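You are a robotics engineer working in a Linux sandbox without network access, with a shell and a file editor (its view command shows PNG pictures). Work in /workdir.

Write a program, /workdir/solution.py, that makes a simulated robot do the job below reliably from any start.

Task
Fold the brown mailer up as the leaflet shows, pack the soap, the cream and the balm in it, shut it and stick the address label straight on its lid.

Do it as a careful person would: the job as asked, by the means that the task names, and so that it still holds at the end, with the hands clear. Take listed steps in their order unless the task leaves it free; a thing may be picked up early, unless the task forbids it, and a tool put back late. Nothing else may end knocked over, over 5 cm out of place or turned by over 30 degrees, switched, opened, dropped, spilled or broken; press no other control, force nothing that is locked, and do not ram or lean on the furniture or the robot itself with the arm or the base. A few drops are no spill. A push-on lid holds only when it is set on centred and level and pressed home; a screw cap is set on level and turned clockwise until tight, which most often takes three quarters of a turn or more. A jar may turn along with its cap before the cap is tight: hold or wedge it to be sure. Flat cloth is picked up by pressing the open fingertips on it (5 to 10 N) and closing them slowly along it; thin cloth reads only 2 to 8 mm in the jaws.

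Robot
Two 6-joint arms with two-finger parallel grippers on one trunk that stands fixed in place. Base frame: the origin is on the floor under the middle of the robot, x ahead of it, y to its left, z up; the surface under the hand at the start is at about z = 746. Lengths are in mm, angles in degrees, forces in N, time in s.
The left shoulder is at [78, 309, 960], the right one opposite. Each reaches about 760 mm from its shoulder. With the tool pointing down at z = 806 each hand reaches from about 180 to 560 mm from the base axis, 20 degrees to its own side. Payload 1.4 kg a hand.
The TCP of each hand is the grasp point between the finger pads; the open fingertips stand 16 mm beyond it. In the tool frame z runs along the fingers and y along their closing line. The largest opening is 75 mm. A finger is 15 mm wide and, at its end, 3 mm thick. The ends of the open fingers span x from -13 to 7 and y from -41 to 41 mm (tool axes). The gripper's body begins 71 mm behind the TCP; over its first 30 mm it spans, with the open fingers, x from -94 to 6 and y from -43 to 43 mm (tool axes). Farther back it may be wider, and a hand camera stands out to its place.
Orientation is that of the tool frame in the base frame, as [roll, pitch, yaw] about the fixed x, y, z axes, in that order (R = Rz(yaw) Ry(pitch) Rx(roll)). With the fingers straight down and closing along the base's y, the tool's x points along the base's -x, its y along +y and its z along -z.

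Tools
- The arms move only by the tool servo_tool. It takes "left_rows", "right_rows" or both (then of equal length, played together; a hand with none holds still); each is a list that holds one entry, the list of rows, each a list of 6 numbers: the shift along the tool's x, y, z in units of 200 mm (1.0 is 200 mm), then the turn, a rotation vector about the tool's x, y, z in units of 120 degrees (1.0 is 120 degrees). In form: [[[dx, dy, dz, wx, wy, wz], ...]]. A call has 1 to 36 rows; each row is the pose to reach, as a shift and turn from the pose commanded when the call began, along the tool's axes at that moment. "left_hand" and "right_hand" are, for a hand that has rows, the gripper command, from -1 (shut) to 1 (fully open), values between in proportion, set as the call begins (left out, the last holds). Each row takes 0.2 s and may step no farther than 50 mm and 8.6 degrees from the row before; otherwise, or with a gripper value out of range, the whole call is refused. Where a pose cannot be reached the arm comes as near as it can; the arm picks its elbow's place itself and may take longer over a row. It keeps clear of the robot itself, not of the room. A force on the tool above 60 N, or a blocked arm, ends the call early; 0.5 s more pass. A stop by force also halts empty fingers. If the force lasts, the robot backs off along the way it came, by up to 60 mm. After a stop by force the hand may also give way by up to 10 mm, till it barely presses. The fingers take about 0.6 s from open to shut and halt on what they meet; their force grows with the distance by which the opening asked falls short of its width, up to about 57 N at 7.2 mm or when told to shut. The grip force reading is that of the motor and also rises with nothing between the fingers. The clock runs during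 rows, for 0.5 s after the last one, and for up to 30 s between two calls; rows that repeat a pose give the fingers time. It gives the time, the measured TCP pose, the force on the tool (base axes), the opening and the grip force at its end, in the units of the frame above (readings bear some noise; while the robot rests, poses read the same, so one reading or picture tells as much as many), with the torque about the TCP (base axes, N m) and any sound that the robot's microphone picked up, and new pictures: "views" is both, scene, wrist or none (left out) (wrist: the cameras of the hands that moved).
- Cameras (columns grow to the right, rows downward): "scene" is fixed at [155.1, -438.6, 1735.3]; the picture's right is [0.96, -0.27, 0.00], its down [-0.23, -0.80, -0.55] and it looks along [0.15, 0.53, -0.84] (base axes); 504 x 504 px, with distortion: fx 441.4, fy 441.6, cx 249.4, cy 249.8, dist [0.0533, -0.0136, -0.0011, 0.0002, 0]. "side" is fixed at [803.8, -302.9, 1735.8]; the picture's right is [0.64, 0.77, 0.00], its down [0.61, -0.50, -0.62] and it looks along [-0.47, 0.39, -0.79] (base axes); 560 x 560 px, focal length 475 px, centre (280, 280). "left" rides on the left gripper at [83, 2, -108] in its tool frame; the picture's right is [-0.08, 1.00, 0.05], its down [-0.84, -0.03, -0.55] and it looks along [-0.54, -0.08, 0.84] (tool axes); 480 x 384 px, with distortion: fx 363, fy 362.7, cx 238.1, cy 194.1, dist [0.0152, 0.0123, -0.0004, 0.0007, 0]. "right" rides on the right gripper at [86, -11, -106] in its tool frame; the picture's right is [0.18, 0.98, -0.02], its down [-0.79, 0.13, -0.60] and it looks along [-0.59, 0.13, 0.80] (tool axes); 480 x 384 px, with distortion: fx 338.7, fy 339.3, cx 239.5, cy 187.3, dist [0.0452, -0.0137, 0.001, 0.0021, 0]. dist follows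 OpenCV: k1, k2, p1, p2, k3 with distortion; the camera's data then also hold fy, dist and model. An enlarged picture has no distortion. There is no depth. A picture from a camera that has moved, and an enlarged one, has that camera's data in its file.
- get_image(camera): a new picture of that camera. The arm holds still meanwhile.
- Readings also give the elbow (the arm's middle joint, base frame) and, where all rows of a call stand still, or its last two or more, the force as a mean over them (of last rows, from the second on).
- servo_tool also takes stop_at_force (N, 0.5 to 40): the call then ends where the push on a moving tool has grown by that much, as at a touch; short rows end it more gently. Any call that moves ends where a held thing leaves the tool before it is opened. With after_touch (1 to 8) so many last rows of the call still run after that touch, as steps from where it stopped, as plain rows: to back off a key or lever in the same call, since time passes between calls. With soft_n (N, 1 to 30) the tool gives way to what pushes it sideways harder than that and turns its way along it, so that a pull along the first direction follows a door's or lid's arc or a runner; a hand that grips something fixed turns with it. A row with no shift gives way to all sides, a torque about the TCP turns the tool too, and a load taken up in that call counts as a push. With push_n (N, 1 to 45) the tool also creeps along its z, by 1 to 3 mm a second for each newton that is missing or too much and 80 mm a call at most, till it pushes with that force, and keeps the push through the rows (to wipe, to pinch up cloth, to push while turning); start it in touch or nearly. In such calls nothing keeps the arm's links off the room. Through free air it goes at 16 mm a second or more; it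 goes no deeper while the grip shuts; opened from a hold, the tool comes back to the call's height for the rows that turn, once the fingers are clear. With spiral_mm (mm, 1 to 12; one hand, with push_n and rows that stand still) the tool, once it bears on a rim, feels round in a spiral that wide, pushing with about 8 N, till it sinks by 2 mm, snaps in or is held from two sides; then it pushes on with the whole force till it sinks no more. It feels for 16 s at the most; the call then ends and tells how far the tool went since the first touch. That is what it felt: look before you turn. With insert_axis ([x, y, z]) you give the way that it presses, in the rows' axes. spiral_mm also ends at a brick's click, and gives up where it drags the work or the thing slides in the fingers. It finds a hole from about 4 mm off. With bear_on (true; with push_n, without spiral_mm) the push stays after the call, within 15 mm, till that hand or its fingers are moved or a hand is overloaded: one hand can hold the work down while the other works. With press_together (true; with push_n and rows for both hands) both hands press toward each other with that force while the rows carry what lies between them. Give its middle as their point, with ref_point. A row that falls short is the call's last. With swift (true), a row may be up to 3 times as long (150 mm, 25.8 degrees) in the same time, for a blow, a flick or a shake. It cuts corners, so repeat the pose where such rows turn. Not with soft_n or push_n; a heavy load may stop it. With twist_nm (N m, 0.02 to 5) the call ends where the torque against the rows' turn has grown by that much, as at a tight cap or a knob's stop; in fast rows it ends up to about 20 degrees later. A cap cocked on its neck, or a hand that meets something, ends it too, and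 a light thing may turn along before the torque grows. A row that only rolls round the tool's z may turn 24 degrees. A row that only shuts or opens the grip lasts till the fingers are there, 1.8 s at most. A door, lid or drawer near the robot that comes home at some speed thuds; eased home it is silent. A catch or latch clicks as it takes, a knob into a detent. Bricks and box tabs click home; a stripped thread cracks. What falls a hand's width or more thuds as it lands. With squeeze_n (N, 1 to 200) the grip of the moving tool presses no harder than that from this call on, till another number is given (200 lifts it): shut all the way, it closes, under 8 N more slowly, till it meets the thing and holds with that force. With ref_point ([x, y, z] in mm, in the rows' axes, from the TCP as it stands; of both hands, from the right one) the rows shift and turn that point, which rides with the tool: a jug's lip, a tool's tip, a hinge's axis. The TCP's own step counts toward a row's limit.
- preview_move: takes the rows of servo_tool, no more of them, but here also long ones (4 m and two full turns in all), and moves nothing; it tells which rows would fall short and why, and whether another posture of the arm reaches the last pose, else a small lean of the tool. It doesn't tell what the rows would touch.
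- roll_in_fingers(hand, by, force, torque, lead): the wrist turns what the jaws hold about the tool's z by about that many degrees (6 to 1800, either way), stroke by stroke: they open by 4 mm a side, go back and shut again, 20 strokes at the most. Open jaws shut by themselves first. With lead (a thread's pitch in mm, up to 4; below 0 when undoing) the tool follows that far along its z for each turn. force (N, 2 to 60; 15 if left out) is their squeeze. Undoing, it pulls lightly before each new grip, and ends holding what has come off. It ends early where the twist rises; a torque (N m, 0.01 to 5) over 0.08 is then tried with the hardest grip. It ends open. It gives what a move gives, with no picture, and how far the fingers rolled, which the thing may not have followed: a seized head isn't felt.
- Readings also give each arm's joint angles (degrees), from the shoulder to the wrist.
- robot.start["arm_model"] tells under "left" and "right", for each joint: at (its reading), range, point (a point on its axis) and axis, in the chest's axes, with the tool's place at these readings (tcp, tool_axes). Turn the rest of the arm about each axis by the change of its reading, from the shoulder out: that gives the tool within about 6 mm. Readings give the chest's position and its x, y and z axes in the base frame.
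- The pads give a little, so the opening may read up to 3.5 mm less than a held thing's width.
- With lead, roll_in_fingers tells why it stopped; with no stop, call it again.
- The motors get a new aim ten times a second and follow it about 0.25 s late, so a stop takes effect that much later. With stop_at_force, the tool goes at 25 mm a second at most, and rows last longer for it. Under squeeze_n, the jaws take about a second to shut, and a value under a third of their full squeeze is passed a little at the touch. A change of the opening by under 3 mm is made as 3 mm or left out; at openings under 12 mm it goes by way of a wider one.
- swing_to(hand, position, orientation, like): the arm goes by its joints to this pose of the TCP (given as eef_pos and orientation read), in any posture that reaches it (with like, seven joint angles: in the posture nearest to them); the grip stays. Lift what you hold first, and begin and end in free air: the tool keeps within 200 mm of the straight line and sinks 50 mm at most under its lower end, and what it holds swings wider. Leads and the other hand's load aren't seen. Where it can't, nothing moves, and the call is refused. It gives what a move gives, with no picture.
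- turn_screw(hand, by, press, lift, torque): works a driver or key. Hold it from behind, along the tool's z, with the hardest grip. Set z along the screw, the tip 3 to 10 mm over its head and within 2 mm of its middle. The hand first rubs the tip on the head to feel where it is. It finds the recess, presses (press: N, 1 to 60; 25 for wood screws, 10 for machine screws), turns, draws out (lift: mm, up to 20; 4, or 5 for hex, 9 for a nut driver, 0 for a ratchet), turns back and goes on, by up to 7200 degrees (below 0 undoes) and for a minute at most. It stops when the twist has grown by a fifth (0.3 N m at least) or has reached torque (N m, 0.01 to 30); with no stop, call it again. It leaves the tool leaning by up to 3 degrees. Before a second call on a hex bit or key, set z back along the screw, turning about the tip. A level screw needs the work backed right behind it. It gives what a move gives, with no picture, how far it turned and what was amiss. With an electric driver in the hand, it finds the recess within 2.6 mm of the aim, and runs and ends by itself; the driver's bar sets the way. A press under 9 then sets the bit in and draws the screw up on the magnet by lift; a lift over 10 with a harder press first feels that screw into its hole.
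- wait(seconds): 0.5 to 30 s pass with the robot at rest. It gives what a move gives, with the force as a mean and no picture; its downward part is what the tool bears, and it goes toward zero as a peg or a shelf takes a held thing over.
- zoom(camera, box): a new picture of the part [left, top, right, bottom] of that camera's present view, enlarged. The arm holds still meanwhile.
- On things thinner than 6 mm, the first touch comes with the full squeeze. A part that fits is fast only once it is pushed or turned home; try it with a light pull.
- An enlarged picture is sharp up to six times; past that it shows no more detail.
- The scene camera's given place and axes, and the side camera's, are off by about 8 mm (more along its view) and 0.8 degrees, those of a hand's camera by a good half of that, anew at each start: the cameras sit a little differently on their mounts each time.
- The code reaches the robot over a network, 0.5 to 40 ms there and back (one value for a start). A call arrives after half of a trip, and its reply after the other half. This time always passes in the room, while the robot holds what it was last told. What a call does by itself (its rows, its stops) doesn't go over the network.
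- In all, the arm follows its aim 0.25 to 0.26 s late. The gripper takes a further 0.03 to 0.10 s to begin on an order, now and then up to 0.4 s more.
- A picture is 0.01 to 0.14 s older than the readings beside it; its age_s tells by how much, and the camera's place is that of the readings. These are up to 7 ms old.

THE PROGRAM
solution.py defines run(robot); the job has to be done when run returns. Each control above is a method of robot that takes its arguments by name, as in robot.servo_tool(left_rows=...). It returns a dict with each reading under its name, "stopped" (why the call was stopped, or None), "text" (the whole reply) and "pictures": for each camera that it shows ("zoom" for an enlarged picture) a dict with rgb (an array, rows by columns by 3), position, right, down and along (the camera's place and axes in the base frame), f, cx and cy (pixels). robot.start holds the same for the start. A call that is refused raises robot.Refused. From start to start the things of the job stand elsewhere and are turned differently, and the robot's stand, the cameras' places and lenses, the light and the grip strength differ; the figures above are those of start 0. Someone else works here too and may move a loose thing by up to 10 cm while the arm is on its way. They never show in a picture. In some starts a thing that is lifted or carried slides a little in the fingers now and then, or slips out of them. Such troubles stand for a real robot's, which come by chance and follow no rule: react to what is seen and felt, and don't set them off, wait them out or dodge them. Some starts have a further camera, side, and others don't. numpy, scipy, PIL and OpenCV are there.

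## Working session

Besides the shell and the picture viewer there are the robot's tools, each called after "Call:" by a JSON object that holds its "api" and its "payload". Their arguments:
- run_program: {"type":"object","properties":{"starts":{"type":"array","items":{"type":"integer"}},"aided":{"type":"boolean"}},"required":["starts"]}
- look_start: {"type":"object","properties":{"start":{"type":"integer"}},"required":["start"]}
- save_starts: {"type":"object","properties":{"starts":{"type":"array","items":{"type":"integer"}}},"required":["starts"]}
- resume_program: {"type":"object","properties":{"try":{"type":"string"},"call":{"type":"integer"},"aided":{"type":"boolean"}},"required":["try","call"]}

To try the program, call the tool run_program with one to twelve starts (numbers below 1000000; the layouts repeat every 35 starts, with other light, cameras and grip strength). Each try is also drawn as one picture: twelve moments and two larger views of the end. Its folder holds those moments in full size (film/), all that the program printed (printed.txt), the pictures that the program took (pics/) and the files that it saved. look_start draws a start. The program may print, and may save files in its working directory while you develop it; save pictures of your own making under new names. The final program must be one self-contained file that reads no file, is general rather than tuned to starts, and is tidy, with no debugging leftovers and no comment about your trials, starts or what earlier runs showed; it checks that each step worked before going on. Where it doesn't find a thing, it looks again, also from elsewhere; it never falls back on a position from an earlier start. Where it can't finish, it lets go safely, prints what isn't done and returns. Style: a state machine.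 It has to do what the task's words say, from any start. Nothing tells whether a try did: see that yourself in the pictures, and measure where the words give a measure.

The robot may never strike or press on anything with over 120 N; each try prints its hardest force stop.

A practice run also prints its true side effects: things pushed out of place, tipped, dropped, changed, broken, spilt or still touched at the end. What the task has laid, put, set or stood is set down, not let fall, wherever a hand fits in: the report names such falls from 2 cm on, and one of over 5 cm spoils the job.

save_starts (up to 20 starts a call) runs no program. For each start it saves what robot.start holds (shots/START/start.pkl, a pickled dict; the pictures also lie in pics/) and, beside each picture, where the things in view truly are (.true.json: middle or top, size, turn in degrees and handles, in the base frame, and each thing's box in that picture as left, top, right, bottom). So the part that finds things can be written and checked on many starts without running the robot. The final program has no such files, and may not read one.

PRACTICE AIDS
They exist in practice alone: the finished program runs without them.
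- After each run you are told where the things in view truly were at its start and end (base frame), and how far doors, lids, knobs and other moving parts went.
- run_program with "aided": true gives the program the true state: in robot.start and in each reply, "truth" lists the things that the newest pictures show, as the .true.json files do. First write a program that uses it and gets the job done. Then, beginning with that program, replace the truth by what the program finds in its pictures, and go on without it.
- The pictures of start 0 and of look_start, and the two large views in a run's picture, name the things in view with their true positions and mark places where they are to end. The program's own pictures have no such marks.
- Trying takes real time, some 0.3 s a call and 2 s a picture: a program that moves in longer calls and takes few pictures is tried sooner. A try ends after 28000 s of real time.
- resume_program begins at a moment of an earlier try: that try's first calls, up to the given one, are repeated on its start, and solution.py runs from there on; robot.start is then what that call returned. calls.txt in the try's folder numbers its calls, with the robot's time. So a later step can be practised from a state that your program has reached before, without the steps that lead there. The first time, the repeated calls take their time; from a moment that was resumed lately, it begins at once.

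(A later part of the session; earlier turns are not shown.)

Call:
{"api": "run_program", "payload": {"starts": [221,225,229,230,206,210,232,233,234,235,236,237], "aided": true}}

```text
start 221: the program ran to its end; ended at 1055 s after 548 calls; force stops 0; side effects: none; picture: runs/099_start221/film.png
truly, at the start (base frame, mm): brown mailer middle [422.0, 157.0, 752.0], turned -119.0 degrees; soap middle [383.0, 454.0, 765.0], turned 90.0 degrees; brown mailer inside top [426.0, 155.0, 753.0], turned -119.0 degrees; cream middle [475.0, 484.0, 766.0], turned -91.0 degrees; balm middle [542.0, 491.0, 765.0], turned 98.0 degrees; address label middle [353.0, -322.0, 825.0], turned -90.0 degrees; brown mailer left front ear middle [405.0, 304.0, 752.0], turned to -0.0 degrees (shut 90.0, open 0.0); brown mailer right inner wall middle [325.0, -17.0, 752.0], turned to 0.0 degrees (shut 90.0, open 0.0); brown mailer right wall top middle [342.0, 13.0, 752.0], turned to 0.0 degrees (shut 90.0, open 0.0); brown mailer right front ear middle [288.0, 94.0, 752.0], turned to -0.0 degrees (shut 90.0, open 0.0); brown mailer right outer wall middle [359.0, 43.0, 752.0], turned to -0.0 degrees (shut 90.0, open 0.0); brown mailer front wall middle [346.0, 199.0, 752.0], turned to 0.0 degrees (shut 90.0, open 0.0); brown mailer left outer wall middle [486.0, 270.0, 752.0], turned to -0.0 degrees (shut 90.0, open 0.0); brown mailer left wall top middle [503.0, 300.0, 752.0], turned to 0.0 degrees (shut 90.0, open 0.0); order board middle [461.0, 479.0, 753.0], turned 114.0 degrees; brown mailer left inner wall middle [520.0, 330.0, 752.0], turned to 0.0 degrees (shut 90.0, open 0.0)
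truly, at the end (base frame, mm): brown mailer middle [403.0, 17.0, 752.0], turned -91.0 degrees; soap middle [398.0, 17.0, 780.0], turned -90.0 degrees; cream middle [419.0, 19.0, 762.0], turned 89.0 degrees; balm middle [380.0, 20.0, 762.0], turned -91.0 degrees; address label middle [401.0, 20.0, 815.0], turned -91.0 degrees; teal t-shirt middle [341.0, -556.0, 787.0], its own corners (two of the hem, then the upper outer ends) [[341.0, -635.0, 752.0], [329.0, -562.0, 751.0], [433.0, -506.0, 751.0], [259.0, -611.0, 751.0]], the middle of its top edge [353.0, -472.0, 755.0], 19% lying open; label feeder middle [379.0, -322.0, 788.0], turned -90.0 degrees; order board middle [461.0, 479.0, 753.0], turned 114.0 degrees; left drawer of the table middle [404.0, 341.0, 655.0], slid to 0.0 (shut 0.0, open 310.0); washcloth middle [549.0, -515.0, 772.0], its own corners [[539.0, -563.0, 753.0], [609.0, -474.0, 753.0], [514.0, -495.0, 789.0], [457.0, -586.0, 753.0]], 28% lying open; brown mailer left wall top middle [404.0, 112.0, 815.0], turned to 80.4 degrees (shut 90.0, open 0.0); brown mailer left front ear middle [372.0, 112.0, 782.0], turned to 89.5 degrees (shut 90.0, open 0.0); right drawer of the table middle [368.0, -259.0, 655.0], slid to 45.2 (shut 0.0, open 310.0); brown mailer left outer wall middle [404.0, 115.0, 783.0], turned to 89.6 degrees (shut 90.0, open 0.0); brown mailer left inner wall middle [404.0, 108.0, 785.0], turned to 98.8 degrees (shut 90.0, open 0.0); brown mailer left lid wing middle [405.0, 101.0, 790.0], turned to 95.8 degrees (shut 90.0, open 0.0)
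truly, parts that move: brown mailer left front ear turns from 90 (shut) to 0 (open) degrees: -0 at the start, -27.8 to 164 on the way, 89.5 at the end; brown mailer right inner wall turns from 90 (shut) to 0 (open) degrees: 0 at the start, -0.1 to 106.2 on the way, 98.5 at the end; brown mailer right wall top turns from 90 (shut) to 0 (open) degrees: 0 at the start, 0 to 98.5 on the way, 80.8 at the end; brown mailer right front ear turns from 90 (shut) to 0 (open) degrees: -0 at the start, -27.8 to 162.6 on the way, 89.5 at the end; brown mailer right outer wall turns from 90 (shut) to 0 (open) degrees: -0 at the start, -0 to 90.6 on the way, 89.6 at the end; brown mailer front wall turns from 90 (shut) to 0 (open) degrees: 0 at the start, 0 to 148 on the way, 89.5 at the end; brown mailer left outer wall turns from 90 (shut) to 0 (open) degrees: -0 at the start, -0 to 90.6 on the way, 89.6 at the end; brown mailer left wall top turns from 90 (shut) to 0 (open) degrees: 0 at the start, 0 to 98.3 on the way, 80.4 at the end
The mailer is packed, shut and labelled.

start 225: the program ran to its end; ended at 1194 s after 600 calls; force stops 1, the hardest at 66 N; side effects: none; picture: runs/099_start225/film.png
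truly, at the start (base frame, mm): brown mailer middle [475.0, 45.0, 758.0], turned -72.0 degrees; soap middle [484.0, 372.0, 772.0], turned 83.0 degrees; brown mailer inside top [479.0, 46.0, 759.0], turned -72.0 degrees; cream middle [557.0, 443.0, 771.0], turned -29.0 degrees; balm middle [610.0, 507.0, 771.0], turned -12.0 degrees; address label middle [454.0, -439.0, 832.0], turned -91.0 degrees; brown mailer front wall middle [392.0, 18.0, 758.0], turned to 0.0 degrees (shut 90.0, open 0.0); brown mailer right front ear middle [429.0, -96.0, 758.0], turned to -0.0 degrees (shut 90.0, open 0.0); brown mailer left front ear middle [356.0, 133.0, 758.0], turned to -0.0 degrees (shut 90.0, open 0.0); brown mailer right outer wall middle [515.0, -79.0, 758.0], turned to -0.0 degrees (shut 90.0, open 0.0); brown mailer left outer wall middle [436.0, 169.0, 758.0], turned to -0.0 degrees (shut 90.0, open 0.0); brown mailer right wall top middle [526.0, -112.0, 758.0], turned to 0.0 degrees (shut 90.0, open 0.0); brown mailer left wall top middle [425.0, 202.0, 758.0], turned to 0.0 degrees (shut 90.0, open 0.0); brown mailer right inner wall middle [536.0, -145.0, 758.0], turned to 0.0 degrees (shut 90.0, open 0.0); brown mailer left inner wall middle [415.0, 235.0, 758.0], turned to 0.0 degrees (shut 90.0, open 0.0); brown mailer back wall middle [559.0, 72.0, 758.0], turned to -0.0 degrees (shut 90.0, open 0.0)
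truly, at the end (base frame, mm): brown mailer middle [402.0, 7.0, 758.0], turned -91.0 degrees; soap middle [396.0, 6.0, 787.0], turned -91.0 degrees; brown mailer inside top [406.0, 7.0, 759.0], turned -91.0 degrees; cream middle [424.0, 8.0, 768.0], turned -97.0 degrees; balm middle [383.0, 6.0, 768.0], turned -91.0 degrees; address label middle [403.0, 5.0, 821.0], turned -92.0 degrees; label feeder middle [480.0, -440.0, 794.0], turned -91.0 degrees; teal t-shirt middle [383.0, -631.0, 793.0], its own corners (two of the hem, then the upper outer ends) [[377.0, -710.0, 758.0], [371.0, -637.0, 758.0], [480.0, -589.0, 757.0], [297.0, -679.0, 757.0]], the middle of its top edge [402.0, -549.0, 761.0], 19% lying open; order board middle [565.0, 428.0, 759.0], turned 136.0 degrees; brown mailer left wall top middle [405.0, 102.0, 821.0], turned to 82.9 degrees (shut 90.0, open 0.0); brown mailer left front ear middle [373.0, 103.0, 788.0], turned to 89.5 degrees (shut 90.0, open 0.0); brown mailer left outer wall middle [405.0, 105.0, 790.0], turned to 89.6 degrees (shut 90.0, open 0.0); brown mailer left inner wall middle [404.0, 98.0, 791.0], turned to 96.4 degrees (shut 90.0, open 0.0); brown mailer right wall top middle [400.0, -88.0, 821.0], turned to 82.0 degrees (shut 90.0, open 0.0); brown mailer left lid wing middle [406.0, 92.0, 795.0], turned to 93.8 degrees (shut 90.0, open 0.0); brown mailer right front ear middle [369.0, -87.0, 788.0], turned to 89.5 degrees (shut 90.0, open 0.0)
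truly, parts that move: brown mailer front wall turns from 90 (shut) to 0 (open) degrees: 0 at the start, -0.2 to 161 on the way, 89.5 at the end; brown mailer right front ear turns from 90 (shut) to 0 (open) degrees: -0 at the start, -72.5 to 168.8 on the way, 89.5 at the end; brown mailer left front ear turns from 90 (shut) to 0 (open) degrees: -0 at the start, -72.5 to 164.1 on the way, 89.5 at the end; brown mailer right outer wall turns from 90 (shut) to 0 (open) degrees: -0 at the start, -4.3 to 90.6 on the way, 89.6 at the end; brown mailer left outer wall turns from 90 (shut) to 0 (open) degrees: -0 at the start, -0 to 90.6 on the way, 89.6 at the end; brown mailer right wall top turns from 90 (shut) to 0 (open) degrees: 0 at the start, -0.2 to 98.9 on the way, 82 at the end; brown mailer left wall top turns from 90 (shut) to 0 (open) degrees: 0 at the start, -0.4 to 98.5 on the way, 82.9 at the end; brown mailer right inner wall turns from 90 (shut) to 0 (open) degrees: 0 at the start, -0.1 to 109.3 on the way, 97.3 at the end
ear right front: a move of the right hand ended early
The mailer is packed, shut and labelled.

start 229: the program ran to its end; ended at 480 s after 259 calls; force stops 0; side effects: none; picture: runs/099_start229/film.png
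truly, at the start (base frame, mm): brown mailer middle [391.0, 2.0, 749.0], turned -143.0 degrees; soap middle [422.0, 281.0, 762.0], turned 15.0 degrees; brown mailer inside top [393.0, -1.0, 750.0], turned -143.0 degrees; cream middle [493.0, 302.0, 762.0], turned 94.0 degrees; balm middle [561.0, 362.0, 762.0], turned 8.0 degrees; address label middle [329.0, -423.0, 822.0], turned -86.0 degrees; brown mailer left front ear middle [434.0, 144.0, 749.0], turned to -0.0 degrees (shut 90.0, open 0.0); brown mailer right outer wall middle [287.0, -76.0, 749.0], turned to -0.0 degrees (shut 90.0, open 0.0); brown mailer right wall top middle [259.0, -97.0, 749.0], turned to 0.0 degrees (shut 90.0, open 0.0); brown mailer front wall middle [338.0, 72.0, 749.0], turned to 0.0 degrees (shut 90.0, open 0.0); brown mailer right inner wall middle [232.0, -118.0, 749.0], turned to 0.0 degrees (shut 90.0, open 0.0); brown mailer right front ear middle [243.0, -1.0, 749.0], turned to -0.0 degrees (shut 90.0, open 0.0); brown mailer right back ear middle [347.0, -139.0, 749.0], turned to 0.0 degrees (shut 90.0, open 0.0); brown mailer left outer wall middle [494.0, 81.0, 749.0], turned to -0.0 degrees (shut 90.0, open 0.0); order board middle [493.0, 328.0, 750.0], turned 123.0 degrees; brown mailer left wall top middle [522.0, 102.0, 749.0], turned to 0.0 degrees (shut 90.0, open 0.0)
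truly, at the end (base frame, mm): brown mailer middle [369.0, -72.0, 749.0], turned -87.0 degrees; soap middle [422.0, 281.0, 762.0], turned 15.0 degrees; brown mailer inside top [373.0, -71.0, 750.0], turned -87.0 degrees; cream middle [493.0, 302.0, 762.0], turned 94.0 degrees; balm middle [561.0, 362.0, 762.0], turned 8.0 degrees; address label middle [329.0, -423.0, 822.0], turned -86.0 degrees; brown mailer left back ear middle [429.0, 52.0, 777.0], turned to -0.2 degrees (shut 90.0, open 0.0); brown mailer right back ear middle [444.0, -187.0, 777.0], turned to -0.6 degrees (shut 90.0, open 0.0); brown mailer left outer wall middle [361.0, 58.0, 749.0], turned to 0.0 degrees (shut 90.0, open 0.0); brown mailer right outer wall middle [377.0, -201.0, 749.0], turned to -0.0 degrees (shut 90.0, open 0.0); brown mailer left wall top middle [359.0, 93.0, 750.0], turned to 12.7 degrees (shut 90.0, open 0.0); brown mailer right wall top middle [379.0, -236.0, 749.0], turned to 0.6 degrees (shut 90.0, open 0.0); brown mailer left inner wall middle [357.0, 126.0, 758.0], turned to 0.8 degrees (shut 90.0, open 0.0); brown mailer right lid wing middle [475.0, -176.0, 859.0], turned to 0.0 degrees (shut 90.0, open 0.0); brown mailer right inner wall middle [381.0, -270.0, 749.0], turned to -0.5 degrees (shut 90.0, open 0.0); brown mailer left lid wing middle [461.0, 44.0, 859.0], turned to 1.4 degrees (shut 90.0, open 0.0)
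truly, parts that move: brown mailer left front ear turns from 90 (shut) to 0 (open) degrees: -0 at the start, -3.4 to 0.1 on the way, 0.1 at the end; brown mailer right outer wall turns from 90 (shut) to 0 (open) degrees: -0 at the start, -0.1 to 3.4 on the way, -0 at the end; brown mailer right wall top turns from 90 (shut) to 0 (open) degrees: 0 at the start, 0 to 0.6 on the way, 0.6 at the end; brown mailer front wall turns from 90 (shut) to 0 (open) degrees: 0 at the start, 0 to 63.8 on the way, 27.2 at the end; brown mailer right inner wall turns from 90 (shut) to 0 (open) degrees: 0 at the start, -0.5 to 0 on the way, -0.5 at the end; brown mailer right front ear turns from 90 (shut) to 0 (open) degrees: -0 at the start, -0 to 0.7 on the way, 0.7 at the end; brown mailer right back ear turns from 90 (shut) to 0 (open) degrees: 0 at the start, -0.6 to 0.3 on the way, -0.6 at the end; brown mailer left outer wall turns from 90 (shut) to 0 (open) degrees: -0 at the start, -0 to 7.7 on the way, 0 at the end
tip: the side flap did not come off the table
back: a move of the right hand ended early
back: a move of the right hand ended early
back: a move of the right hand ended early
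back: a move of the right hand ended early
back: a move of the right hand ended early

start 230: the program ran to its end; ended at 1163 s after 613 calls; force stops 0; side effects: none; picture: runs/099_start230/film.png
truly, at the start (base frame, mm): brown mailer middle [331.0, 84.0, 757.0], turned -127.0 degrees; soap middle [469.0, 439.0, 770.0], turned -121.0 degrees; brown mailer inside top [334.0, 82.0, 759.0], turned -127.0 degrees; cream middle [494.0, 528.0, 770.0], turned 170.0 degrees; balm middle [528.0, 571.0, 771.0], turned -15.0 degrees; address label middle [313.0, -273.0, 831.0], turned -101.0 degrees; brown mailer right outer wall middle [254.0, -20.0, 757.0], turned to -0.0 degrees (shut 90.0, open 0.0); brown mailer right wall top middle [233.0, -48.0, 757.0], turned to 0.0 degrees (shut 90.0, open 0.0); brown mailer right front ear middle [190.0, 39.0, 757.0], turned to -0.0 degrees (shut 90.0, open 0.0); brown mailer right back ear middle [329.0, -64.0, 757.0], turned to 0.0 degrees (shut 90.0, open 0.0); brown mailer right inner wall middle [213.0, -76.0, 757.0], turned to 0.0 degrees (shut 90.0, open 0.0); brown mailer front wall middle [261.0, 136.0, 757.0], turned to 0.0 degrees (shut 90.0, open 0.0); brown mailer back wall middle [402.0, 32.0, 757.0], turned to -0.0 degrees (shut 90.0, open 0.0); brown mailer right lid wing middle [406.0, -109.0, 757.0], turned to 0.0 degrees (shut 90.0, open 0.0); brown mailer lid middle [471.0, -20.0, 757.0], turned to -0.0 degrees (shut 90.0, open 0.0); brown mailer left outer wall middle [408.0, 189.0, 757.0], turned to -0.0 degrees (shut 90.0, open 0.0)
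truly, at the end (base frame, mm): brown mailer middle [425.0, 22.0, 757.0], turned -74.0 degrees; soap middle [415.0, 18.0, 787.0], turned 105.0 degrees; brown mailer inside top [429.0, 23.0, 759.0], turned -74.0 degrees; cream middle [444.0, 25.0, 768.0], turned 104.0 degrees; balm middle [401.0, 15.0, 769.0], turned -74.0 degrees; address label middle [424.0, 24.0, 821.0], turned -73.0 degrees; teal t-shirt middle [284.0, -513.0, 793.0], its own corners (two of the hem, then the upper outer ends) [[277.0, -592.0, 758.0], [272.0, -518.0, 757.0], [381.0, -472.0, 757.0], [197.0, -559.0, 757.0]], the middle of its top edge [304.0, -431.0, 761.0], 19% lying open; label feeder middle [339.0, -278.0, 793.0], turned -101.0 degrees; washcloth middle [496.0, -493.0, 778.0], its own corners [[480.0, -540.0, 759.0], [559.0, -459.0, 759.0], [463.0, -469.0, 795.0], [397.0, -554.0, 759.0]], 28% lying open; order board middle [516.0, 517.0, 759.0], turned 164.0 degrees; brown mailer left wall top middle [398.0, 113.0, 821.0], turned to 77.5 degrees (shut 90.0, open 0.0); brown mailer left outer wall middle [397.0, 116.0, 789.0], turned to 89.7 degrees (shut 90.0, open 0.0); brown mailer left front ear middle [368.0, 104.0, 788.0], turned to 89.5 degrees (shut 90.0, open 0.0); brown mailer left inner wall middle [399.0, 109.0, 791.0], turned to 101.7 degrees (shut 90.0, open 0.0); brown mailer left lid wing middle [402.0, 105.0, 795.0], turned to 92.5 degrees (shut 90.0, open 0.0); brown mailer left back ear middle [428.0, 122.0, 787.0], turned to 89.5 degrees (shut 90.0, open 0.0)
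truly, parts that move: brown mailer right outer wall turns from 90 (shut) to 0 (open) degrees: -0 at the start, -0 to 90.5 on the way, 89.6 at the end; brown mailer right wall top turns from 90 (shut) to 0 (open) degrees: 0 at the start, -0.4 to 99 on the way, 80.7 at the end; brown mailer right front ear turns from 90 (shut) to 0 (open) degrees: -0 at the start, -41.4 to 159.6 on the way, 89.5 at the end; brown mailer right back ear turns from 90 (shut) to 0 (open) degrees: 0 at the start, -32.5 to 162.5 on the way, 89.5 at the end; brown mailer right inner wall turns from 90 (shut) to 0 (open) degrees: 0 at the start, 0 to 109.9 on the way, 98.6 at the end; brown mailer front wall turns from 90 (shut) to 0 (open) degrees: 0 at the start, -0.1 to 152.5 on the way, 89.6 at the end; brown mailer back wall turns from 90 (shut) to 0 (open) degrees: -0 at the start, -0.4 to 149.4 on the way, 90.8 at the end; brown mailer right lid wing turns from 90 (shut) to 0 (open) degrees: 0 at the start, -1.3 to 163.1 on the way, 92.8 at the end
The mailer is packed, shut and labelled.

start 206: the program ran to its end; ended at 1146 s after 607 calls; force stops 1, the hardest at 60 N; side effects: none; picture: runs/099_start206/film.png
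truly, at the start (base frame, mm): brown mailer middle [376.0, -38.0, 746.0], turned -91.0 degrees; soap middle [579.0, 367.0, 759.0], turned -118.0 degrees; brown mailer inside top [380.0, -38.0, 747.0], turned -91.0 degrees; cream middle [484.0, 358.0, 760.0], turned 49.0 degrees; balm middle [420.0, 368.0, 759.0], turned -140.0 degrees; address label middle [374.0, -398.0, 819.0], turned -81.0 degrees; brown mailer front wall middle [289.0, -37.0, 746.0], turned to 0.0 degrees (shut 90.0, open 0.0); brown mailer right front ear middle [288.0, -157.0, 746.0], turned to -0.0 degrees (shut 90.0, open 0.0); brown mailer right outer wall middle [375.0, -168.0, 746.0], turned to -0.0 degrees (shut 90.0, open 0.0); brown mailer left front ear middle [291.0, 83.0, 746.0], turned to -0.0 degrees (shut 90.0, open 0.0); brown mailer right wall top middle [374.0, -203.0, 746.0], turned to 0.0 degrees (shut 90.0, open 0.0); brown mailer right inner wall middle [374.0, -237.0, 746.0], turned to 0.0 degrees (shut 90.0, open 0.0); brown mailer back wall middle [465.0, -39.0, 746.0], turned to -0.0 degrees (shut 90.0, open 0.0); brown mailer left outer wall middle [378.0, 92.0, 746.0], turned to -0.0 degrees (shut 90.0, open 0.0); brown mailer right back ear middle [462.0, -159.0, 746.0], turned to 0.0 degrees (shut 90.0, open 0.0); brown mailer left wall top middle [378.0, 127.0, 746.0], turned to 0.0 degrees (shut 90.0, open 0.0)
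truly, at the end (base frame, mm): brown mailer middle [414.0, 16.0, 746.0], turned -62.0 degrees; soap middle [409.0, 14.0, 776.0], turned 120.0 degrees; brown mailer inside top [417.0, 18.0, 747.0], turned -62.0 degrees; cream middle [434.0, 23.0, 757.0], turned -60.0 degrees; balm middle [398.0, 0.0, 757.0], turned 120.0 degrees; address label middle [413.0, 16.0, 809.0], turned -62.0 degrees; label feeder middle [399.0, -394.0, 782.0], turned -81.0 degrees; teal t-shirt middle [297.0, -599.0, 781.0], its own corners (two of the hem, then the upper outer ends) [[291.0, -678.0, 746.0], [284.0, -605.0, 746.0], [393.0, -556.0, 745.0], [210.0, -647.0, 745.0]], the middle of its top edge [315.0, -516.0, 749.0], 19% lying open; order board middle [484.0, 379.0, 747.0], turned -88.0 degrees; washcloth middle [508.0, -575.0, 766.0], its own corners [[493.0, -622.0, 747.0], [571.0, -539.0, 747.0], [474.0, -552.0, 784.0], [410.0, -638.0, 747.0]], 28% lying open; brown mailer left wall top middle [368.0, 100.0, 809.0], turned to 80.1 degrees (shut 90.0, open 0.0); brown mailer left outer wall middle [367.0, 103.0, 778.0], turned to 89.6 degrees (shut 90.0, open 0.0); brown mailer left back ear middle [396.0, 114.0, 775.0], turned to 89.5 degrees (shut 90.0, open 0.0); brown mailer left inner wall middle [370.0, 97.0, 779.0], turned to 99.2 degrees (shut 90.0, open 0.0); brown mailer left front ear middle [340.0, 85.0, 776.0], turned to 89.5 degrees (shut 90.0, open 0.0); brown mailer left lid wing middle [374.0, 91.0, 783.0], turned to 95.8 degrees (shut 90.0, open 0.0)
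truly, parts that move: brown mailer front wall turns from 90 (shut) to 0 (open) degrees: 0 at the start, 0 to 155.2 on the way, 89.3 at the end; brown mailer right front ear turns from 90 (shut) to 0 (open) degrees: -0 at the start, -54.1 to 159.7 on the way, 89.5 at the end; brown mailer right outer wall turns from 90 (shut) to 0 (open) degrees: -0 at the start, -0 to 90.5 on the way, 89.7 at the end; brown mailer left front ear turns from 90 (shut) to 0 (open) degrees: -0 at the start, -54.1 to 165.6 on the way, 89.5 at the end; brown mailer right wall top turns from 90 (shut) to 0 (open) degrees: 0 at the start, -0.2 to 98.8 on the way, 79.4 at the end; brown mailer right inner wall turns from 90 (shut) to 0 (open) degrees: 0 at the start, -0.3 to 105.3 on the way, 99.8 at the end; brown mailer back wall turns from 90 (shut) to 0 (open) degrees: -0 at the start, -0.3 to 153.8 on the way, 91.1 at the end; brown mailer left outer wall turns from 90 (shut) to 0 (open) degrees: -0 at the start, -0 to 90.6 on the way, 89.6 at the end
wing right: a move of the right hand ended early
The mailer is packed, shut and labelled.

start 210: the program ran to its end; ended at 1268 s after 680 calls; force stops 0; side effects: none; picture: runs/099_start210/film.png
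truly, at the start (base frame, mm): brown mailer middle [387.0, 97.0, 747.0], turned -80.0 degrees; soap middle [457.0, 540.0, 761.0], turned -94.0 degrees; brown mailer inside top [391.0, 98.0, 748.0], turned -80.0 degrees; cream middle [343.0, 519.0, 761.0], turned -121.0 degrees; balm middle [268.0, 531.0, 761.0], turned -90.0 degrees; address label middle [344.0, -276.0, 821.0], turned -88.0 degrees; label feeder middle [370.0, -275.0, 783.0], turned -88.0 degrees; teal t-shirt middle [353.0, -516.0, 782.0], its own corners (two of the hem, then the upper outer ends) [[357.0, -595.0, 747.0], [341.0, -522.0, 747.0], [442.0, -460.0, 747.0], [274.0, -575.0, 747.0]], the middle of its top edge [360.0, -431.0, 750.0], 19% lying open; brown mailer left inner wall middle [351.0, 293.0, 747.0], turned to 0.0 degrees (shut 90.0, open 0.0); brown mailer left wall top middle [357.0, 260.0, 747.0], turned to 0.0 degrees (shut 90.0, open 0.0); brown mailer left front ear middle [280.0, 200.0, 747.0], turned to -0.0 degrees (shut 90.0, open 0.0); brown mailer left outer wall middle [364.0, 225.0, 747.0], turned to -0.0 degrees (shut 90.0, open 0.0); washcloth middle [559.0, -463.0, 767.0], its own corners [[551.0, -512.0, 748.0], [616.0, -420.0, 748.0], [523.0, -445.0, 785.0], [470.0, -539.0, 748.0]], 28% lying open; brown mailer left back ear middle [451.0, 231.0, 747.0], turned to 0.0 degrees (shut 90.0, open 0.0); brown mailer right inner wall middle [422.0, -98.0, 747.0], turned to 0.0 degrees (shut 90.0, open 0.0); order board middle [351.0, 542.0, 749.0], turned -92.0 degrees
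truly, at the end (base frame, mm): brown mailer middle [405.0, 7.0, 747.0], turned -92.0 degrees; soap middle [400.0, 7.0, 777.0], turned 88.0 degrees; brown mailer inside top [409.0, 6.0, 748.0], turned -92.0 degrees; cream middle [420.0, 6.0, 758.0], turned 88.0 degrees; balm middle [384.0, 6.0, 758.0], turned 88.0 degrees; address label middle [405.0, 5.0, 810.0], turned -92.0 degrees; teal t-shirt middle [353.0, -516.0, 782.0], its own corners (two of the hem, then the upper outer ends) [[357.0, -595.0, 747.0], [341.0, -522.0, 747.0], [442.0, -460.0, 747.0], [274.0, -575.0, 747.0]], the middle of its top edge [360.0, -431.0, 750.0], 19% lying open; order board middle [351.0, 542.0, 749.0], turned -92.0 degrees; label feeder middle [370.0, -275.0, 783.0], turned -89.0 degrees; left drawer of the table middle [328.0, 381.0, 651.0], slid to 40.7 (shut 0.0, open 310.0); washcloth middle [559.0, -463.0, 767.0], its own corners [[551.0, -512.0, 748.0], [616.0, -420.0, 748.0], [523.0, -445.0, 785.0], [470.0, -539.0, 748.0]], 28% lying open; brown mailer left wall top middle [408.0, 102.0, 811.0], turned to 76.3 degrees (shut 90.0, open 0.0); brown mailer left front ear middle [376.0, 103.0, 777.0], turned to 89.5 degrees (shut 90.0, open 0.0); brown mailer left outer wall middle [408.0, 105.0, 779.0], turned to 89.7 degrees (shut 90.0, open 0.0); brown mailer left inner wall middle [408.0, 98.0, 781.0], turned to 102.9 degrees (shut 90.0, open 0.0); brown mailer right wall top middle [402.0, -89.0, 811.0], turned to 80.2 degrees (shut 90.0, open 0.0)
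truly, parts that move: brown mailer left inner wall turns from 90 (shut) to 0 (open) degrees: 0 at the start, 0 to 116.3 on the way, 102.9 at the end; brown mailer left wall top turns from 90 (shut) to 0 (open) degrees: 0 at the start, 0 to 79.7 on the way, 76.3 at the end; brown mailer left front ear turns from 90 (shut) to 0 (open) degrees: -0 at the start, -28.7 to 162.9 on the way, 89.5 at the end; brown mailer left outer wall turns from 90 (shut) to 0 (open) degrees: -0 at the start, -0 to 90.6 on the way, 89.7 at the end; brown mailer left back ear turns from 90 (shut) to 0 (open) degrees: 0 at the start, -37.4 to 157.2 on the way, 89.5 at the end; brown mailer right inner wall turns from 90 (shut) to 0 (open) degrees: 0 at the start, 0 to 110.6 on the way, 99.1 at the end; left drawer of the table slides from 0 (shut) to 310 (open) mm: 40.7 at the start, 40.7 to 40.7 on the way, 40.7 at the end; brown mailer right front ear turns from 90 (shut) to 0 (open) degrees: -0 at the start, -28.7 to 164.1 on the way, 89.5 at the end
roll left: the tabs of the left wall did not click home
The mailer is packed, shut and labelled.

start 232: the program ran to its end; ended at 1127 s after 584 calls; force stops 0; side effects: none; picture: runs/099_start232/film.png
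truly, at the start (base frame, mm): brown mailer middle [307.0, 145.0, 753.0], turned -85.0 degrees; soap middle [463.0, 547.0, 767.0], turned -66.0 degrees; brown mailer inside top [311.0, 145.0, 755.0], turned -85.0 degrees; cream middle [391.0, 556.0, 766.0], turned -60.0 degrees; balm middle [290.0, 540.0, 766.0], turned 140.0 degrees; address label middle [404.0, -263.0, 827.0], turned -83.0 degrees; brown mailer right front ear middle [230.0, 18.0, 753.0], turned to -0.0 degrees (shut 90.0, open 0.0); brown mailer right outer wall middle [317.0, 15.0, 753.0], turned to -0.0 degrees (shut 90.0, open 0.0); brown mailer left inner wall middle [291.0, 343.0, 753.0], turned to 0.0 degrees (shut 90.0, open 0.0); brown mailer right wall top middle [320.0, -19.0, 753.0], turned to 0.0 degrees (shut 90.0, open 0.0); brown mailer left wall top middle [294.0, 309.0, 753.0], turned to 0.0 degrees (shut 90.0, open 0.0); brown mailer front wall middle [219.0, 138.0, 753.0], turned to -0.0 degrees (shut 90.0, open 0.0); brown mailer right inner wall middle [323.0, -54.0, 753.0], turned to 0.0 degrees (shut 90.0, open 0.0); brown mailer left outer wall middle [296.0, 275.0, 753.0], turned to -0.0 degrees (shut 90.0, open 0.0); brown mailer right back ear middle [403.0, 32.0, 753.0], turned to 0.0 degrees (shut 90.0, open 0.0); brown mailer left back ear middle [384.0, 271.0, 753.0], turned to 0.0 degrees (shut 90.0, open 0.0)
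truly, at the end (base frame, mm): brown mailer middle [409.0, 22.0, 753.0], turned -90.0 degrees; soap middle [402.0, 27.0, 782.0], turned 88.0 degrees; brown mailer inside top [413.0, 22.0, 755.0], turned -90.0 degrees; cream middle [426.0, 27.0, 763.0], turned 88.0 degrees; balm middle [388.0, 26.0, 763.0], turned 91.0 degrees; address label middle [410.0, 22.0, 816.0], turned -90.0 degrees; teal t-shirt middle [400.0, -482.0, 789.0], its own corners (two of the hem, then the upper outer ends) [[406.0, -561.0, 753.0], [389.0, -489.0, 753.0], [488.0, -424.0, 753.0], [322.0, -542.0, 753.0]], the middle of its top edge [405.0, -397.0, 757.0], 19% lying open; order board middle [375.0, 549.0, 755.0], turned -98.0 degrees; label feeder middle [430.0, -259.0, 789.0], turned -83.0 degrees; left drawer of the table middle [349.0, 414.0, 657.0], slid to 45.2 (shut 0.0, open 310.0); brown mailer left wall top middle [409.0, 117.0, 817.0], turned to 78.1 degrees (shut 90.0, open 0.0); brown mailer left front ear middle [377.0, 117.0, 784.0], turned to 89.5 degrees (shut 90.0, open 0.0); brown mailer left outer wall middle [409.0, 120.0, 785.0], turned to 89.7 degrees (shut 90.0, open 0.0); brown mailer left inner wall middle [409.0, 113.0, 787.0], turned to 101.1 degrees (shut 90.0, open 0.0); brown mailer left lid wing middle [410.0, 107.0, 791.0], turned to 94.6 degrees (shut 90.0, open 0.0); washcloth middle [604.0, -424.0, 773.0], its own corners [[598.0, -473.0, 755.0], [661.0, -379.0, 755.0], [568.0, -407.0, 791.0], [518.0, -502.0, 754.0]], 28% lying open
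truly, parts that move: brown mailer right front ear turns from 90 (shut) to 0 (open) degrees: -0 at the start, -32.8 to 166.5 on the way, 89.5 at the end; brown mailer right outer wall turns from 90 (shut) to 0 (open) degrees: -0 at the start, -0 to 90.4 on the way, 89.6 at the end; brown mailer left inner wall turns from 90 (shut) to 0 (open) degrees: 0 at the start, 0 to 111.2 on the way, 101.1 at the end; brown mailer right wall top turns from 90 (shut) to 0 (open) degrees: 0 at the start, 0 to 97.9 on the way, 80.9 at the end; brown mailer left wall top turns from 90 (shut) to 0 (open) degrees: 0 at the start, 0 to 87.5 on the way, 78.1 at the end; brown mailer front wall turns from 90 (shut) to 0 (open) degrees: -0 at the start, -0.2 to 149.7 on the way, 89.2 at the end; brown mailer right inner wall turns from 90 (shut) to 0 (open) degrees: 0 at the start, -0.2 to 104.5 on the way, 98.4 at the end; brown mailer left outer wall turns from 90 (shut) to 0 (open) degrees: -0 at the start, -0 to 90.6 on the way, 89.7 at the end
The mailer is packed, shut and labelled.

start 233: the program ran to its end; ended at 1085 s after 560 calls; force stops 0; side effects: none; picture: runs/099_start233/film.png
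truly, at the start (base frame, mm): brown mailer middle [470.0, 108.0, 751.0], turned -85.0 degrees; soap middle [582.0, 460.0, 764.0], turned -132.0 degrees; brown mailer inside top [474.0, 109.0, 752.0], turned -85.0 degrees; cream middle [521.0, 486.0, 765.0], turned -133.0 degrees; balm middle [431.0, 503.0, 764.0], turned 114.0 degrees; address label middle [487.0, -317.0, 824.0], turned -119.0 degrees; brown mailer right front ear middle [393.0, -18.0, 751.0], turned to -0.0 degrees (shut 90.0, open 0.0); brown mailer front wall middle [382.0, 101.0, 751.0], turned to 0.0 degrees (shut 90.0, open 0.0); brown mailer right outer wall middle [480.0, -21.0, 751.0], turned to -0.0 degrees (shut 90.0, open 0.0); brown mailer right wall top middle [483.0, -56.0, 751.0], turned to 0.0 degrees (shut 90.0, open 0.0); brown mailer right inner wall middle [486.0, -90.0, 751.0], turned to 0.0 degrees (shut 90.0, open 0.0); brown mailer left front ear middle [373.0, 221.0, 751.0], turned to -0.0 degrees (shut 90.0, open 0.0); brown mailer right back ear middle [566.0, -4.0, 751.0], turned to 0.0 degrees (shut 90.0, open 0.0); order board middle [499.0, 490.0, 752.0], turned -110.0 degrees; brown mailer back wall middle [557.0, 115.0, 751.0], turned to -0.0 degrees (shut 90.0, open 0.0); brown mailer left outer wall middle [459.0, 238.0, 751.0], turned to -0.0 degrees (shut 90.0, open 0.0)
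truly, at the end (base frame, mm): brown mailer middle [412.0, 34.0, 751.0], turned -89.0 degrees; soap middle [406.0, 37.0, 779.0], turned 92.0 degrees; cream middle [429.0, 33.0, 762.0], turned 89.0 degrees; balm middle [387.0, 37.0, 761.0], turned 93.0 degrees; address label middle [411.0, 34.0, 814.0], turned -89.0 degrees; teal t-shirt middle [494.0, -522.0, 786.0], its own corners (two of the hem, then the upper outer ends) [[500.0, -601.0, 751.0], [482.0, -529.0, 751.0], [582.0, -465.0, 750.0], [416.0, -583.0, 750.0]], the middle of its top edge [499.0, -438.0, 754.0], 19% lying open; label feeder middle [509.0, -329.0, 787.0], turned -119.0 degrees; order board middle [498.0, 490.0, 752.0], turned -110.0 degrees; brown mailer left wall top middle [410.0, 129.0, 814.0], turned to 81.6 degrees (shut 90.0, open 0.0); left drawer of the table middle [455.0, 374.0, 654.0], slid to 30.7 (shut 0.0, open 310.0); brown mailer left outer wall middle [410.0, 132.0, 782.0], turned to 89.6 degrees (shut 90.0, open 0.0); brown mailer left inner wall middle [410.0, 125.0, 784.0], turned to 97.6 degrees (shut 90.0, open 0.0); brown mailer left lid wing middle [411.0, 119.0, 788.0], turned to 93.0 degrees (shut 90.0, open 0.0); brown mailer left back ear middle [441.0, 129.0, 780.0], turned to 89.5 degrees (shut 90.0, open 0.0); brown mailer right wall top middle [414.0, -62.0, 814.0], turned to 82.2 degrees (shut 90.0, open 0.0); brown mailer right outer wall middle [414.0, -65.0, 782.0], turned to 89.6 degrees (shut 90.0, open 0.0)
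truly, parts that move: brown mailer right front ear turns from 90 (shut) to 0 (open) degrees: -0 at the start, -26.6 to 166.5 on the way, 89.5 at the end; brown mailer front wall turns from 90 (shut) to 0 (open) degrees: 0 at the start, -0.2 to 148.5 on the way, 89.3 at the end; brown mailer right outer wall turns from 90 (shut) to 0 (open) degrees: -0 at the start, -0.8 to 90.6 on the way, 89.6 at the end; brown mailer right wall top turns from 90 (shut) to 0 (open) degrees: 0 at the start, 0 to 98.5 on the way, 82.2 at the end; brown mailer right inner wall turns from 90 (shut) to 0 (open) degrees: 0 at the start, -0.2 to 109.9 on the way, 97.1 at the end; brown mailer left front ear turns from 90 (shut) to 0 (open) degrees: -0 at the start, -10.2 to 163.2 on the way, 89.5 at the end; brown mailer right back ear turns from 90 (shut) to 0 (open) degrees: 0 at the start, -23.8 to 164.4 on the way, 89.5 at the end; brown mailer back wall turns from 90 (shut) to 0 (open) degrees: -0 at the start, -0.3 to 147.2 on the way, 91.1 at the end
The mailer is packed, shut and labelled.

start 234: the program ran to its end; ended at 1048 s after 527 calls; force stops 0; side effects: none; picture: runs/099_start234/film.png
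truly, at the start (base frame, mm): brown mailer middle [357.0, -119.0, 743.0], turned -46.0 degrees; soap middle [373.0, 442.0, 756.0], turned -84.0 degrees; brown mailer inside top [359.0, -116.0, 744.0], turned -46.0 degrees; cream middle [379.0, 361.0, 757.0], turned -174.0 degrees; balm middle [352.0, 305.0, 756.0], turned -15.0 degrees; address label middle [350.0, -440.0, 816.0], turned -94.0 degrees; brown mailer left lid wing middle [404.0, 82.0, 743.0], turned to 0.0 degrees (shut 90.0, open 0.0); brown mailer left outer wall middle [266.0, -26.0, 743.0], turned to -0.0 degrees (shut 90.0, open 0.0); brown mailer left front ear middle [211.0, -93.0, 743.0], turned to -0.0 degrees (shut 90.0, open 0.0); brown mailer left wall top middle [241.0, -1.0, 743.0], turned to 0.0 degrees (shut 90.0, open 0.0); brown mailer left inner wall middle [217.0, 24.0, 743.0], turned to 0.0 degrees (shut 90.0, open 0.0); brown mailer left back ear middle [335.0, 28.0, 743.0], turned to 0.0 degrees (shut 90.0, open 0.0); brown mailer front wall middle [294.0, -180.0, 743.0], turned to 0.0 degrees (shut 90.0, open 0.0); order board middle [366.0, 381.0, 744.0], turned 0.0 degrees; brown mailer back wall middle [420.0, -57.0, 743.0], turned to -0.0 degrees (shut 90.0, open 0.0); brown mailer lid middle [481.0, 3.0, 743.0], turned to -0.0 degrees (shut 90.0, open 0.0)
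truly, at the end (base frame, mm): brown mailer middle [406.0, 22.0, 743.0], turned -63.0 degrees; soap middle [404.0, 25.0, 772.0], turned 116.0 degrees; cream middle [422.0, 29.0, 754.0], turned 115.0 degrees; balm middle [389.0, 16.0, 753.0], turned -63.0 degrees; address label middle [407.0, 25.0, 805.0], turned -63.0 degrees; label feeder middle [376.0, -442.0, 779.0], turned -94.0 degrees; order board middle [366.0, 381.0, 744.0], turned 0.0 degrees; teal t-shirt middle [323.0, -632.0, 778.0], its own corners (two of the hem, then the upper outer ends) [[320.0, -711.0, 743.0], [311.0, -638.0, 743.0], [417.0, -585.0, 742.0], [239.0, -683.0, 742.0]], the middle of its top edge [338.0, -548.0, 746.0], 19% lying open; right drawer of the table middle [406.0, -337.0, 646.0], slid to 0.0 (shut 0.0, open 310.0); brown mailer left wall top middle [363.0, 106.0, 806.0], turned to 80.7 degrees (shut 90.0, open 0.0); washcloth middle [532.0, -599.0, 763.0], its own corners [[520.0, -646.0, 744.0], [594.0, -560.0, 744.0], [498.0, -577.0, 781.0], [437.0, -666.0, 744.0]], 28% lying open; left drawer of the table middle [382.0, 263.0, 646.0], slid to 38.3 (shut 0.0, open 310.0); brown mailer left outer wall middle [361.0, 109.0, 775.0], turned to 89.6 degrees (shut 90.0, open 0.0); brown mailer left back ear middle [390.0, 120.0, 772.0], turned to 89.5 degrees (shut 90.0, open 0.0); brown mailer left inner wall middle [364.0, 103.0, 776.0], turned to 98.5 degrees (shut 90.0, open 0.0); brown mailer left front ear middle [334.0, 92.0, 773.0], turned to 89.5 degrees (shut 90.0, open 0.0)
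truly, parts that move: brown mailer left lid wing turns from 90 (shut) to 0 (open) degrees: 0 at the start, 0 to 162.4 on the way, 92.5 at the end; brown mailer left outer wall turns from 90 (shut) to 0 (open) degrees: -0 at the start, -0 to 90.6 on the way, 89.6 at the end; brown mailer left front ear turns from 90 (shut) to 0 (open) degrees: -0 at the start, -10.2 to 167.4 on the way, 89.5 at the end; brown mailer left wall top turns from 90 (shut) to 0 (open) degrees: 0 at the start, 0 to 98.9 on the way, 80.7 at the end; brown mailer left inner wall turns from 90 (shut) to 0 (open) degrees: 0 at the start, 0 to 109.6 on the way, 98.5 at the end; brown mailer left back ear turns from 90 (shut) to 0 (open) degrees: 0 at the start, -29.9 to 157.8 on the way, 89.5 at the end; brown mailer front wall turns from 90 (shut) to 0 (open) degrees: 0 at the start, 0 to 147.5 on the way, 89.3 at the end; brown mailer back wall turns from 90 (shut) to 0 (open) degrees: -0 at the start, -0.3 to 149 on the way, 91.1 at the end
The mailer is packed, shut and labelled.

start 235: the program ran to its end; ended at 1312 s after 759 calls; force stops 1, the hardest at 60 N; side effects: order label is still touched; picture: runs/099_start235/film.png
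truly, at the start (base frame, mm): brown mailer middle [366.0, 105.0, 761.0], turned -78.0 degrees; soap middle [369.0, 621.0, 775.0], turned -95.0 degrees; brown mailer inside top [370.0, 106.0, 763.0], turned -78.0 degrees; cream middle [355.0, 535.0, 776.0], turned 166.0 degrees; balm middle [380.0, 452.0, 775.0], turned 118.0 degrees; address label middle [403.0, -281.0, 835.0], turned -72.0 degrees; brown mailer right front ear middle [306.0, -30.0, 761.0], turned to -0.0 degrees (shut 90.0, open 0.0); brown mailer front wall middle [280.0, 87.0, 761.0], turned to 0.0 degrees (shut 90.0, open 0.0); brown mailer right outer wall middle [393.0, -22.0, 761.0], turned to -0.0 degrees (shut 90.0, open 0.0); brown mailer right wall top middle [400.0, -56.0, 761.0], turned to 0.0 degrees (shut 90.0, open 0.0); brown mailer right inner wall middle [408.0, -89.0, 761.0], turned to 0.0 degrees (shut 90.0, open 0.0); brown mailer left inner wall middle [325.0, 300.0, 761.0], turned to 0.0 degrees (shut 90.0, open 0.0); brown mailer left front ear middle [257.0, 205.0, 761.0], turned to -0.0 degrees (shut 90.0, open 0.0); brown mailer left wall top middle [332.0, 267.0, 761.0], turned to 0.0 degrees (shut 90.0, open 0.0); brown mailer right back ear middle [476.0, 6.0, 761.0], turned to 0.0 degrees (shut 90.0, open 0.0); brown mailer back wall middle [453.0, 124.0, 761.0], turned to -0.0 degrees (shut 90.0, open 0.0)
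truly, at the end (base frame, mm): brown mailer middle [408.0, 24.0, 761.0], turned -90.0 degrees; soap middle [404.0, 22.0, 790.0], turned 90.0 degrees; brown mailer inside top [412.0, 24.0, 763.0], turned -90.0 degrees; cream middle [425.0, 23.0, 772.0], turned 90.0 degrees; balm middle [388.0, 26.0, 771.0], turned 90.0 degrees; address label middle [300.0, -158.0, 989.0], turned -21.0 degrees; order board middle [376.0, 524.0, 763.0], turned -6.0 degrees; brown mailer right wall top middle [408.0, -71.0, 825.0], turned to 79.7 degrees (shut 90.0, open 0.0); brown mailer right front ear middle [377.0, -71.0, 792.0], turned to 89.5 degrees (shut 90.0, open 0.0); brown mailer right lid wing middle [410.0, -61.0, 799.0], turned to 94.0 degrees (shut 90.0, open 0.0); brown mailer right outer wall middle [408.0, -74.0, 793.0], turned to 89.6 degrees (shut 90.0, open 0.0); brown mailer right inner wall middle [408.0, -67.0, 795.0], turned to 99.5 degrees (shut 90.0, open 0.0); brown mailer front wall middle [351.0, 24.0, 793.0], turned to 89.4 degrees (shut 90.0, open 0.0); brown mailer tuck flap middle [354.0, 24.0, 792.0], turned to 88.1 degrees (shut 90.0, open 0.0); brown mailer lid middle [409.0, 24.0, 822.0], turned to 91.5 degrees (shut 90.0, open 0.0); brown mailer right back ear middle [439.0, -71.0, 791.0], turned to 89.5 degrees (shut 90.0, open 0.0)
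truly, parts that move: brown mailer right front ear turns from 90 (shut) to 0 (open) degrees: -0 at the start, -40.6 to 164.3 on the way, 89.5 at the end; brown mailer front wall turns from 90 (shut) to 0 (open) degrees: 0 at the start, -0.3 to 151.5 on the way, 89.4 at the end; brown mailer right outer wall turns from 90 (shut) to 0 (open) degrees: -0 at the start, -0.1 to 90.6 on the way, 89.6 at the end; brown mailer right wall top turns from 90 (shut) to 0 (open) degrees: 0 at the start, -0.4 to 98.9 on the way, 79.7 at the end; brown mailer right inner wall turns from 90 (shut) to 0 (open) degrees: 0 at the start, 0 to 103.4 on the way, 99.5 at the end; brown mailer left inner wall turns from 90 (shut) to 0 (open) degrees: 0 at the start, 0 to 121.3 on the way, 100.2 at the end; brown mailer left front ear turns from 90 (shut) to 0 (open) degrees: -0 at the start, -40.6 to 163.8 on the way, 89.6 at the end; brown mailer left wall top turns from 90 (shut) to 0 (open) degrees: 0 at the start, 0 to 81.6 on the way, 79 at the end
roll left: a move of the left hand ended early
peel: a move of the right hand ended early
peel: the label cannot be found
peel: the label cannot be found
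peel: the label cannot be found
peel: the label cannot be found

start 236: the program ran to its end; ended at 1075 s after 574 calls; force stops 0; side effects: none; picture: runs/099_start236/film.png
truly, at the start (base frame, mm): brown mailer middle [393.0, 29.0, 744.0], turned -81.0 degrees; soap middle [544.0, 525.0, 757.0], turned -110.0 degrees; brown mailer inside top [397.0, 30.0, 745.0], turned -81.0 degrees; cream middle [483.0, 458.0, 757.0], turned -48.0 degrees; balm middle [401.0, 429.0, 756.0], turned 111.0 degrees; address label middle [399.0, -298.0, 817.0], turned -86.0 degrees; brown mailer front wall middle [306.0, 15.0, 744.0], turned to 0.0 degrees (shut 90.0, open 0.0); brown mailer left inner wall middle [361.0, 226.0, 744.0], turned to 0.0 degrees (shut 90.0, open 0.0); brown mailer right front ear middle [327.0, -103.0, 744.0], turned to -0.0 degrees (shut 90.0, open 0.0); brown mailer left wall top middle [367.0, 192.0, 744.0], turned to 0.0 degrees (shut 90.0, open 0.0); brown mailer left front ear middle [288.0, 134.0, 744.0], turned to -0.0 degrees (shut 90.0, open 0.0); brown mailer left outer wall middle [372.0, 158.0, 744.0], turned to -0.0 degrees (shut 90.0, open 0.0); brown mailer right outer wall middle [414.0, -99.0, 744.0], turned to -0.0 degrees (shut 90.0, open 0.0); brown mailer left back ear middle [460.0, 162.0, 744.0], turned to 0.0 degrees (shut 90.0, open 0.0); order board middle [486.0, 464.0, 745.0], turned -57.0 degrees; brown mailer right wall top middle [419.0, -133.0, 744.0], turned to 0.0 degrees (shut 90.0, open 0.0)
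truly, at the end (base frame, mm): brown mailer middle [417.0, 12.0, 744.0], turned -90.0 degrees; soap middle [411.0, 13.0, 773.0], turned 90.0 degrees; brown mailer inside top [421.0, 12.0, 745.0], turned -90.0 degrees; cream middle [432.0, 14.0, 755.0], turned -91.0 degrees; balm middle [394.0, 14.0, 754.0], turned 90.0 degrees; address label middle [419.0, 13.0, 806.0], turned -90.0 degrees; teal t-shirt middle [355.0, -536.0, 779.0], its own corners (two of the hem, then the upper outer ends) [[355.0, -615.0, 744.0], [343.0, -542.0, 744.0], [448.0, -486.0, 743.0], [272.0, -590.0, 743.0]], the middle of its top edge [367.0, -452.0, 747.0], 19% lying open; label feeder middle [425.0, -296.0, 780.0], turned -86.0 degrees; order board middle [486.0, 464.0, 745.0], turned -57.0 degrees; left drawer of the table middle [425.0, 361.0, 647.0], slid to 0.0 (shut 0.0, open 310.0); washcloth middle [564.0, -496.0, 764.0], its own corners [[553.0, -544.0, 745.0], [624.0, -456.0, 745.0], [529.0, -475.0, 782.0], [471.0, -566.0, 745.0]], 28% lying open; right drawer of the table middle [379.0, -239.0, 647.0], slid to 50.2 (shut 0.0, open 310.0); brown mailer left wall top middle [416.0, 108.0, 807.0], turned to 79.1 degrees (shut 90.0, open 0.0); brown mailer left front ear middle [385.0, 107.0, 774.0], turned to 89.5 degrees (shut 90.0, open 0.0); brown mailer right wall top middle [417.0, -83.0, 807.0], turned to 79.4 degrees (shut 90.0, open 0.0); brown mailer right front ear middle [385.0, -83.0, 774.0], turned to 89.5 degrees (shut 90.0, open 0.0)
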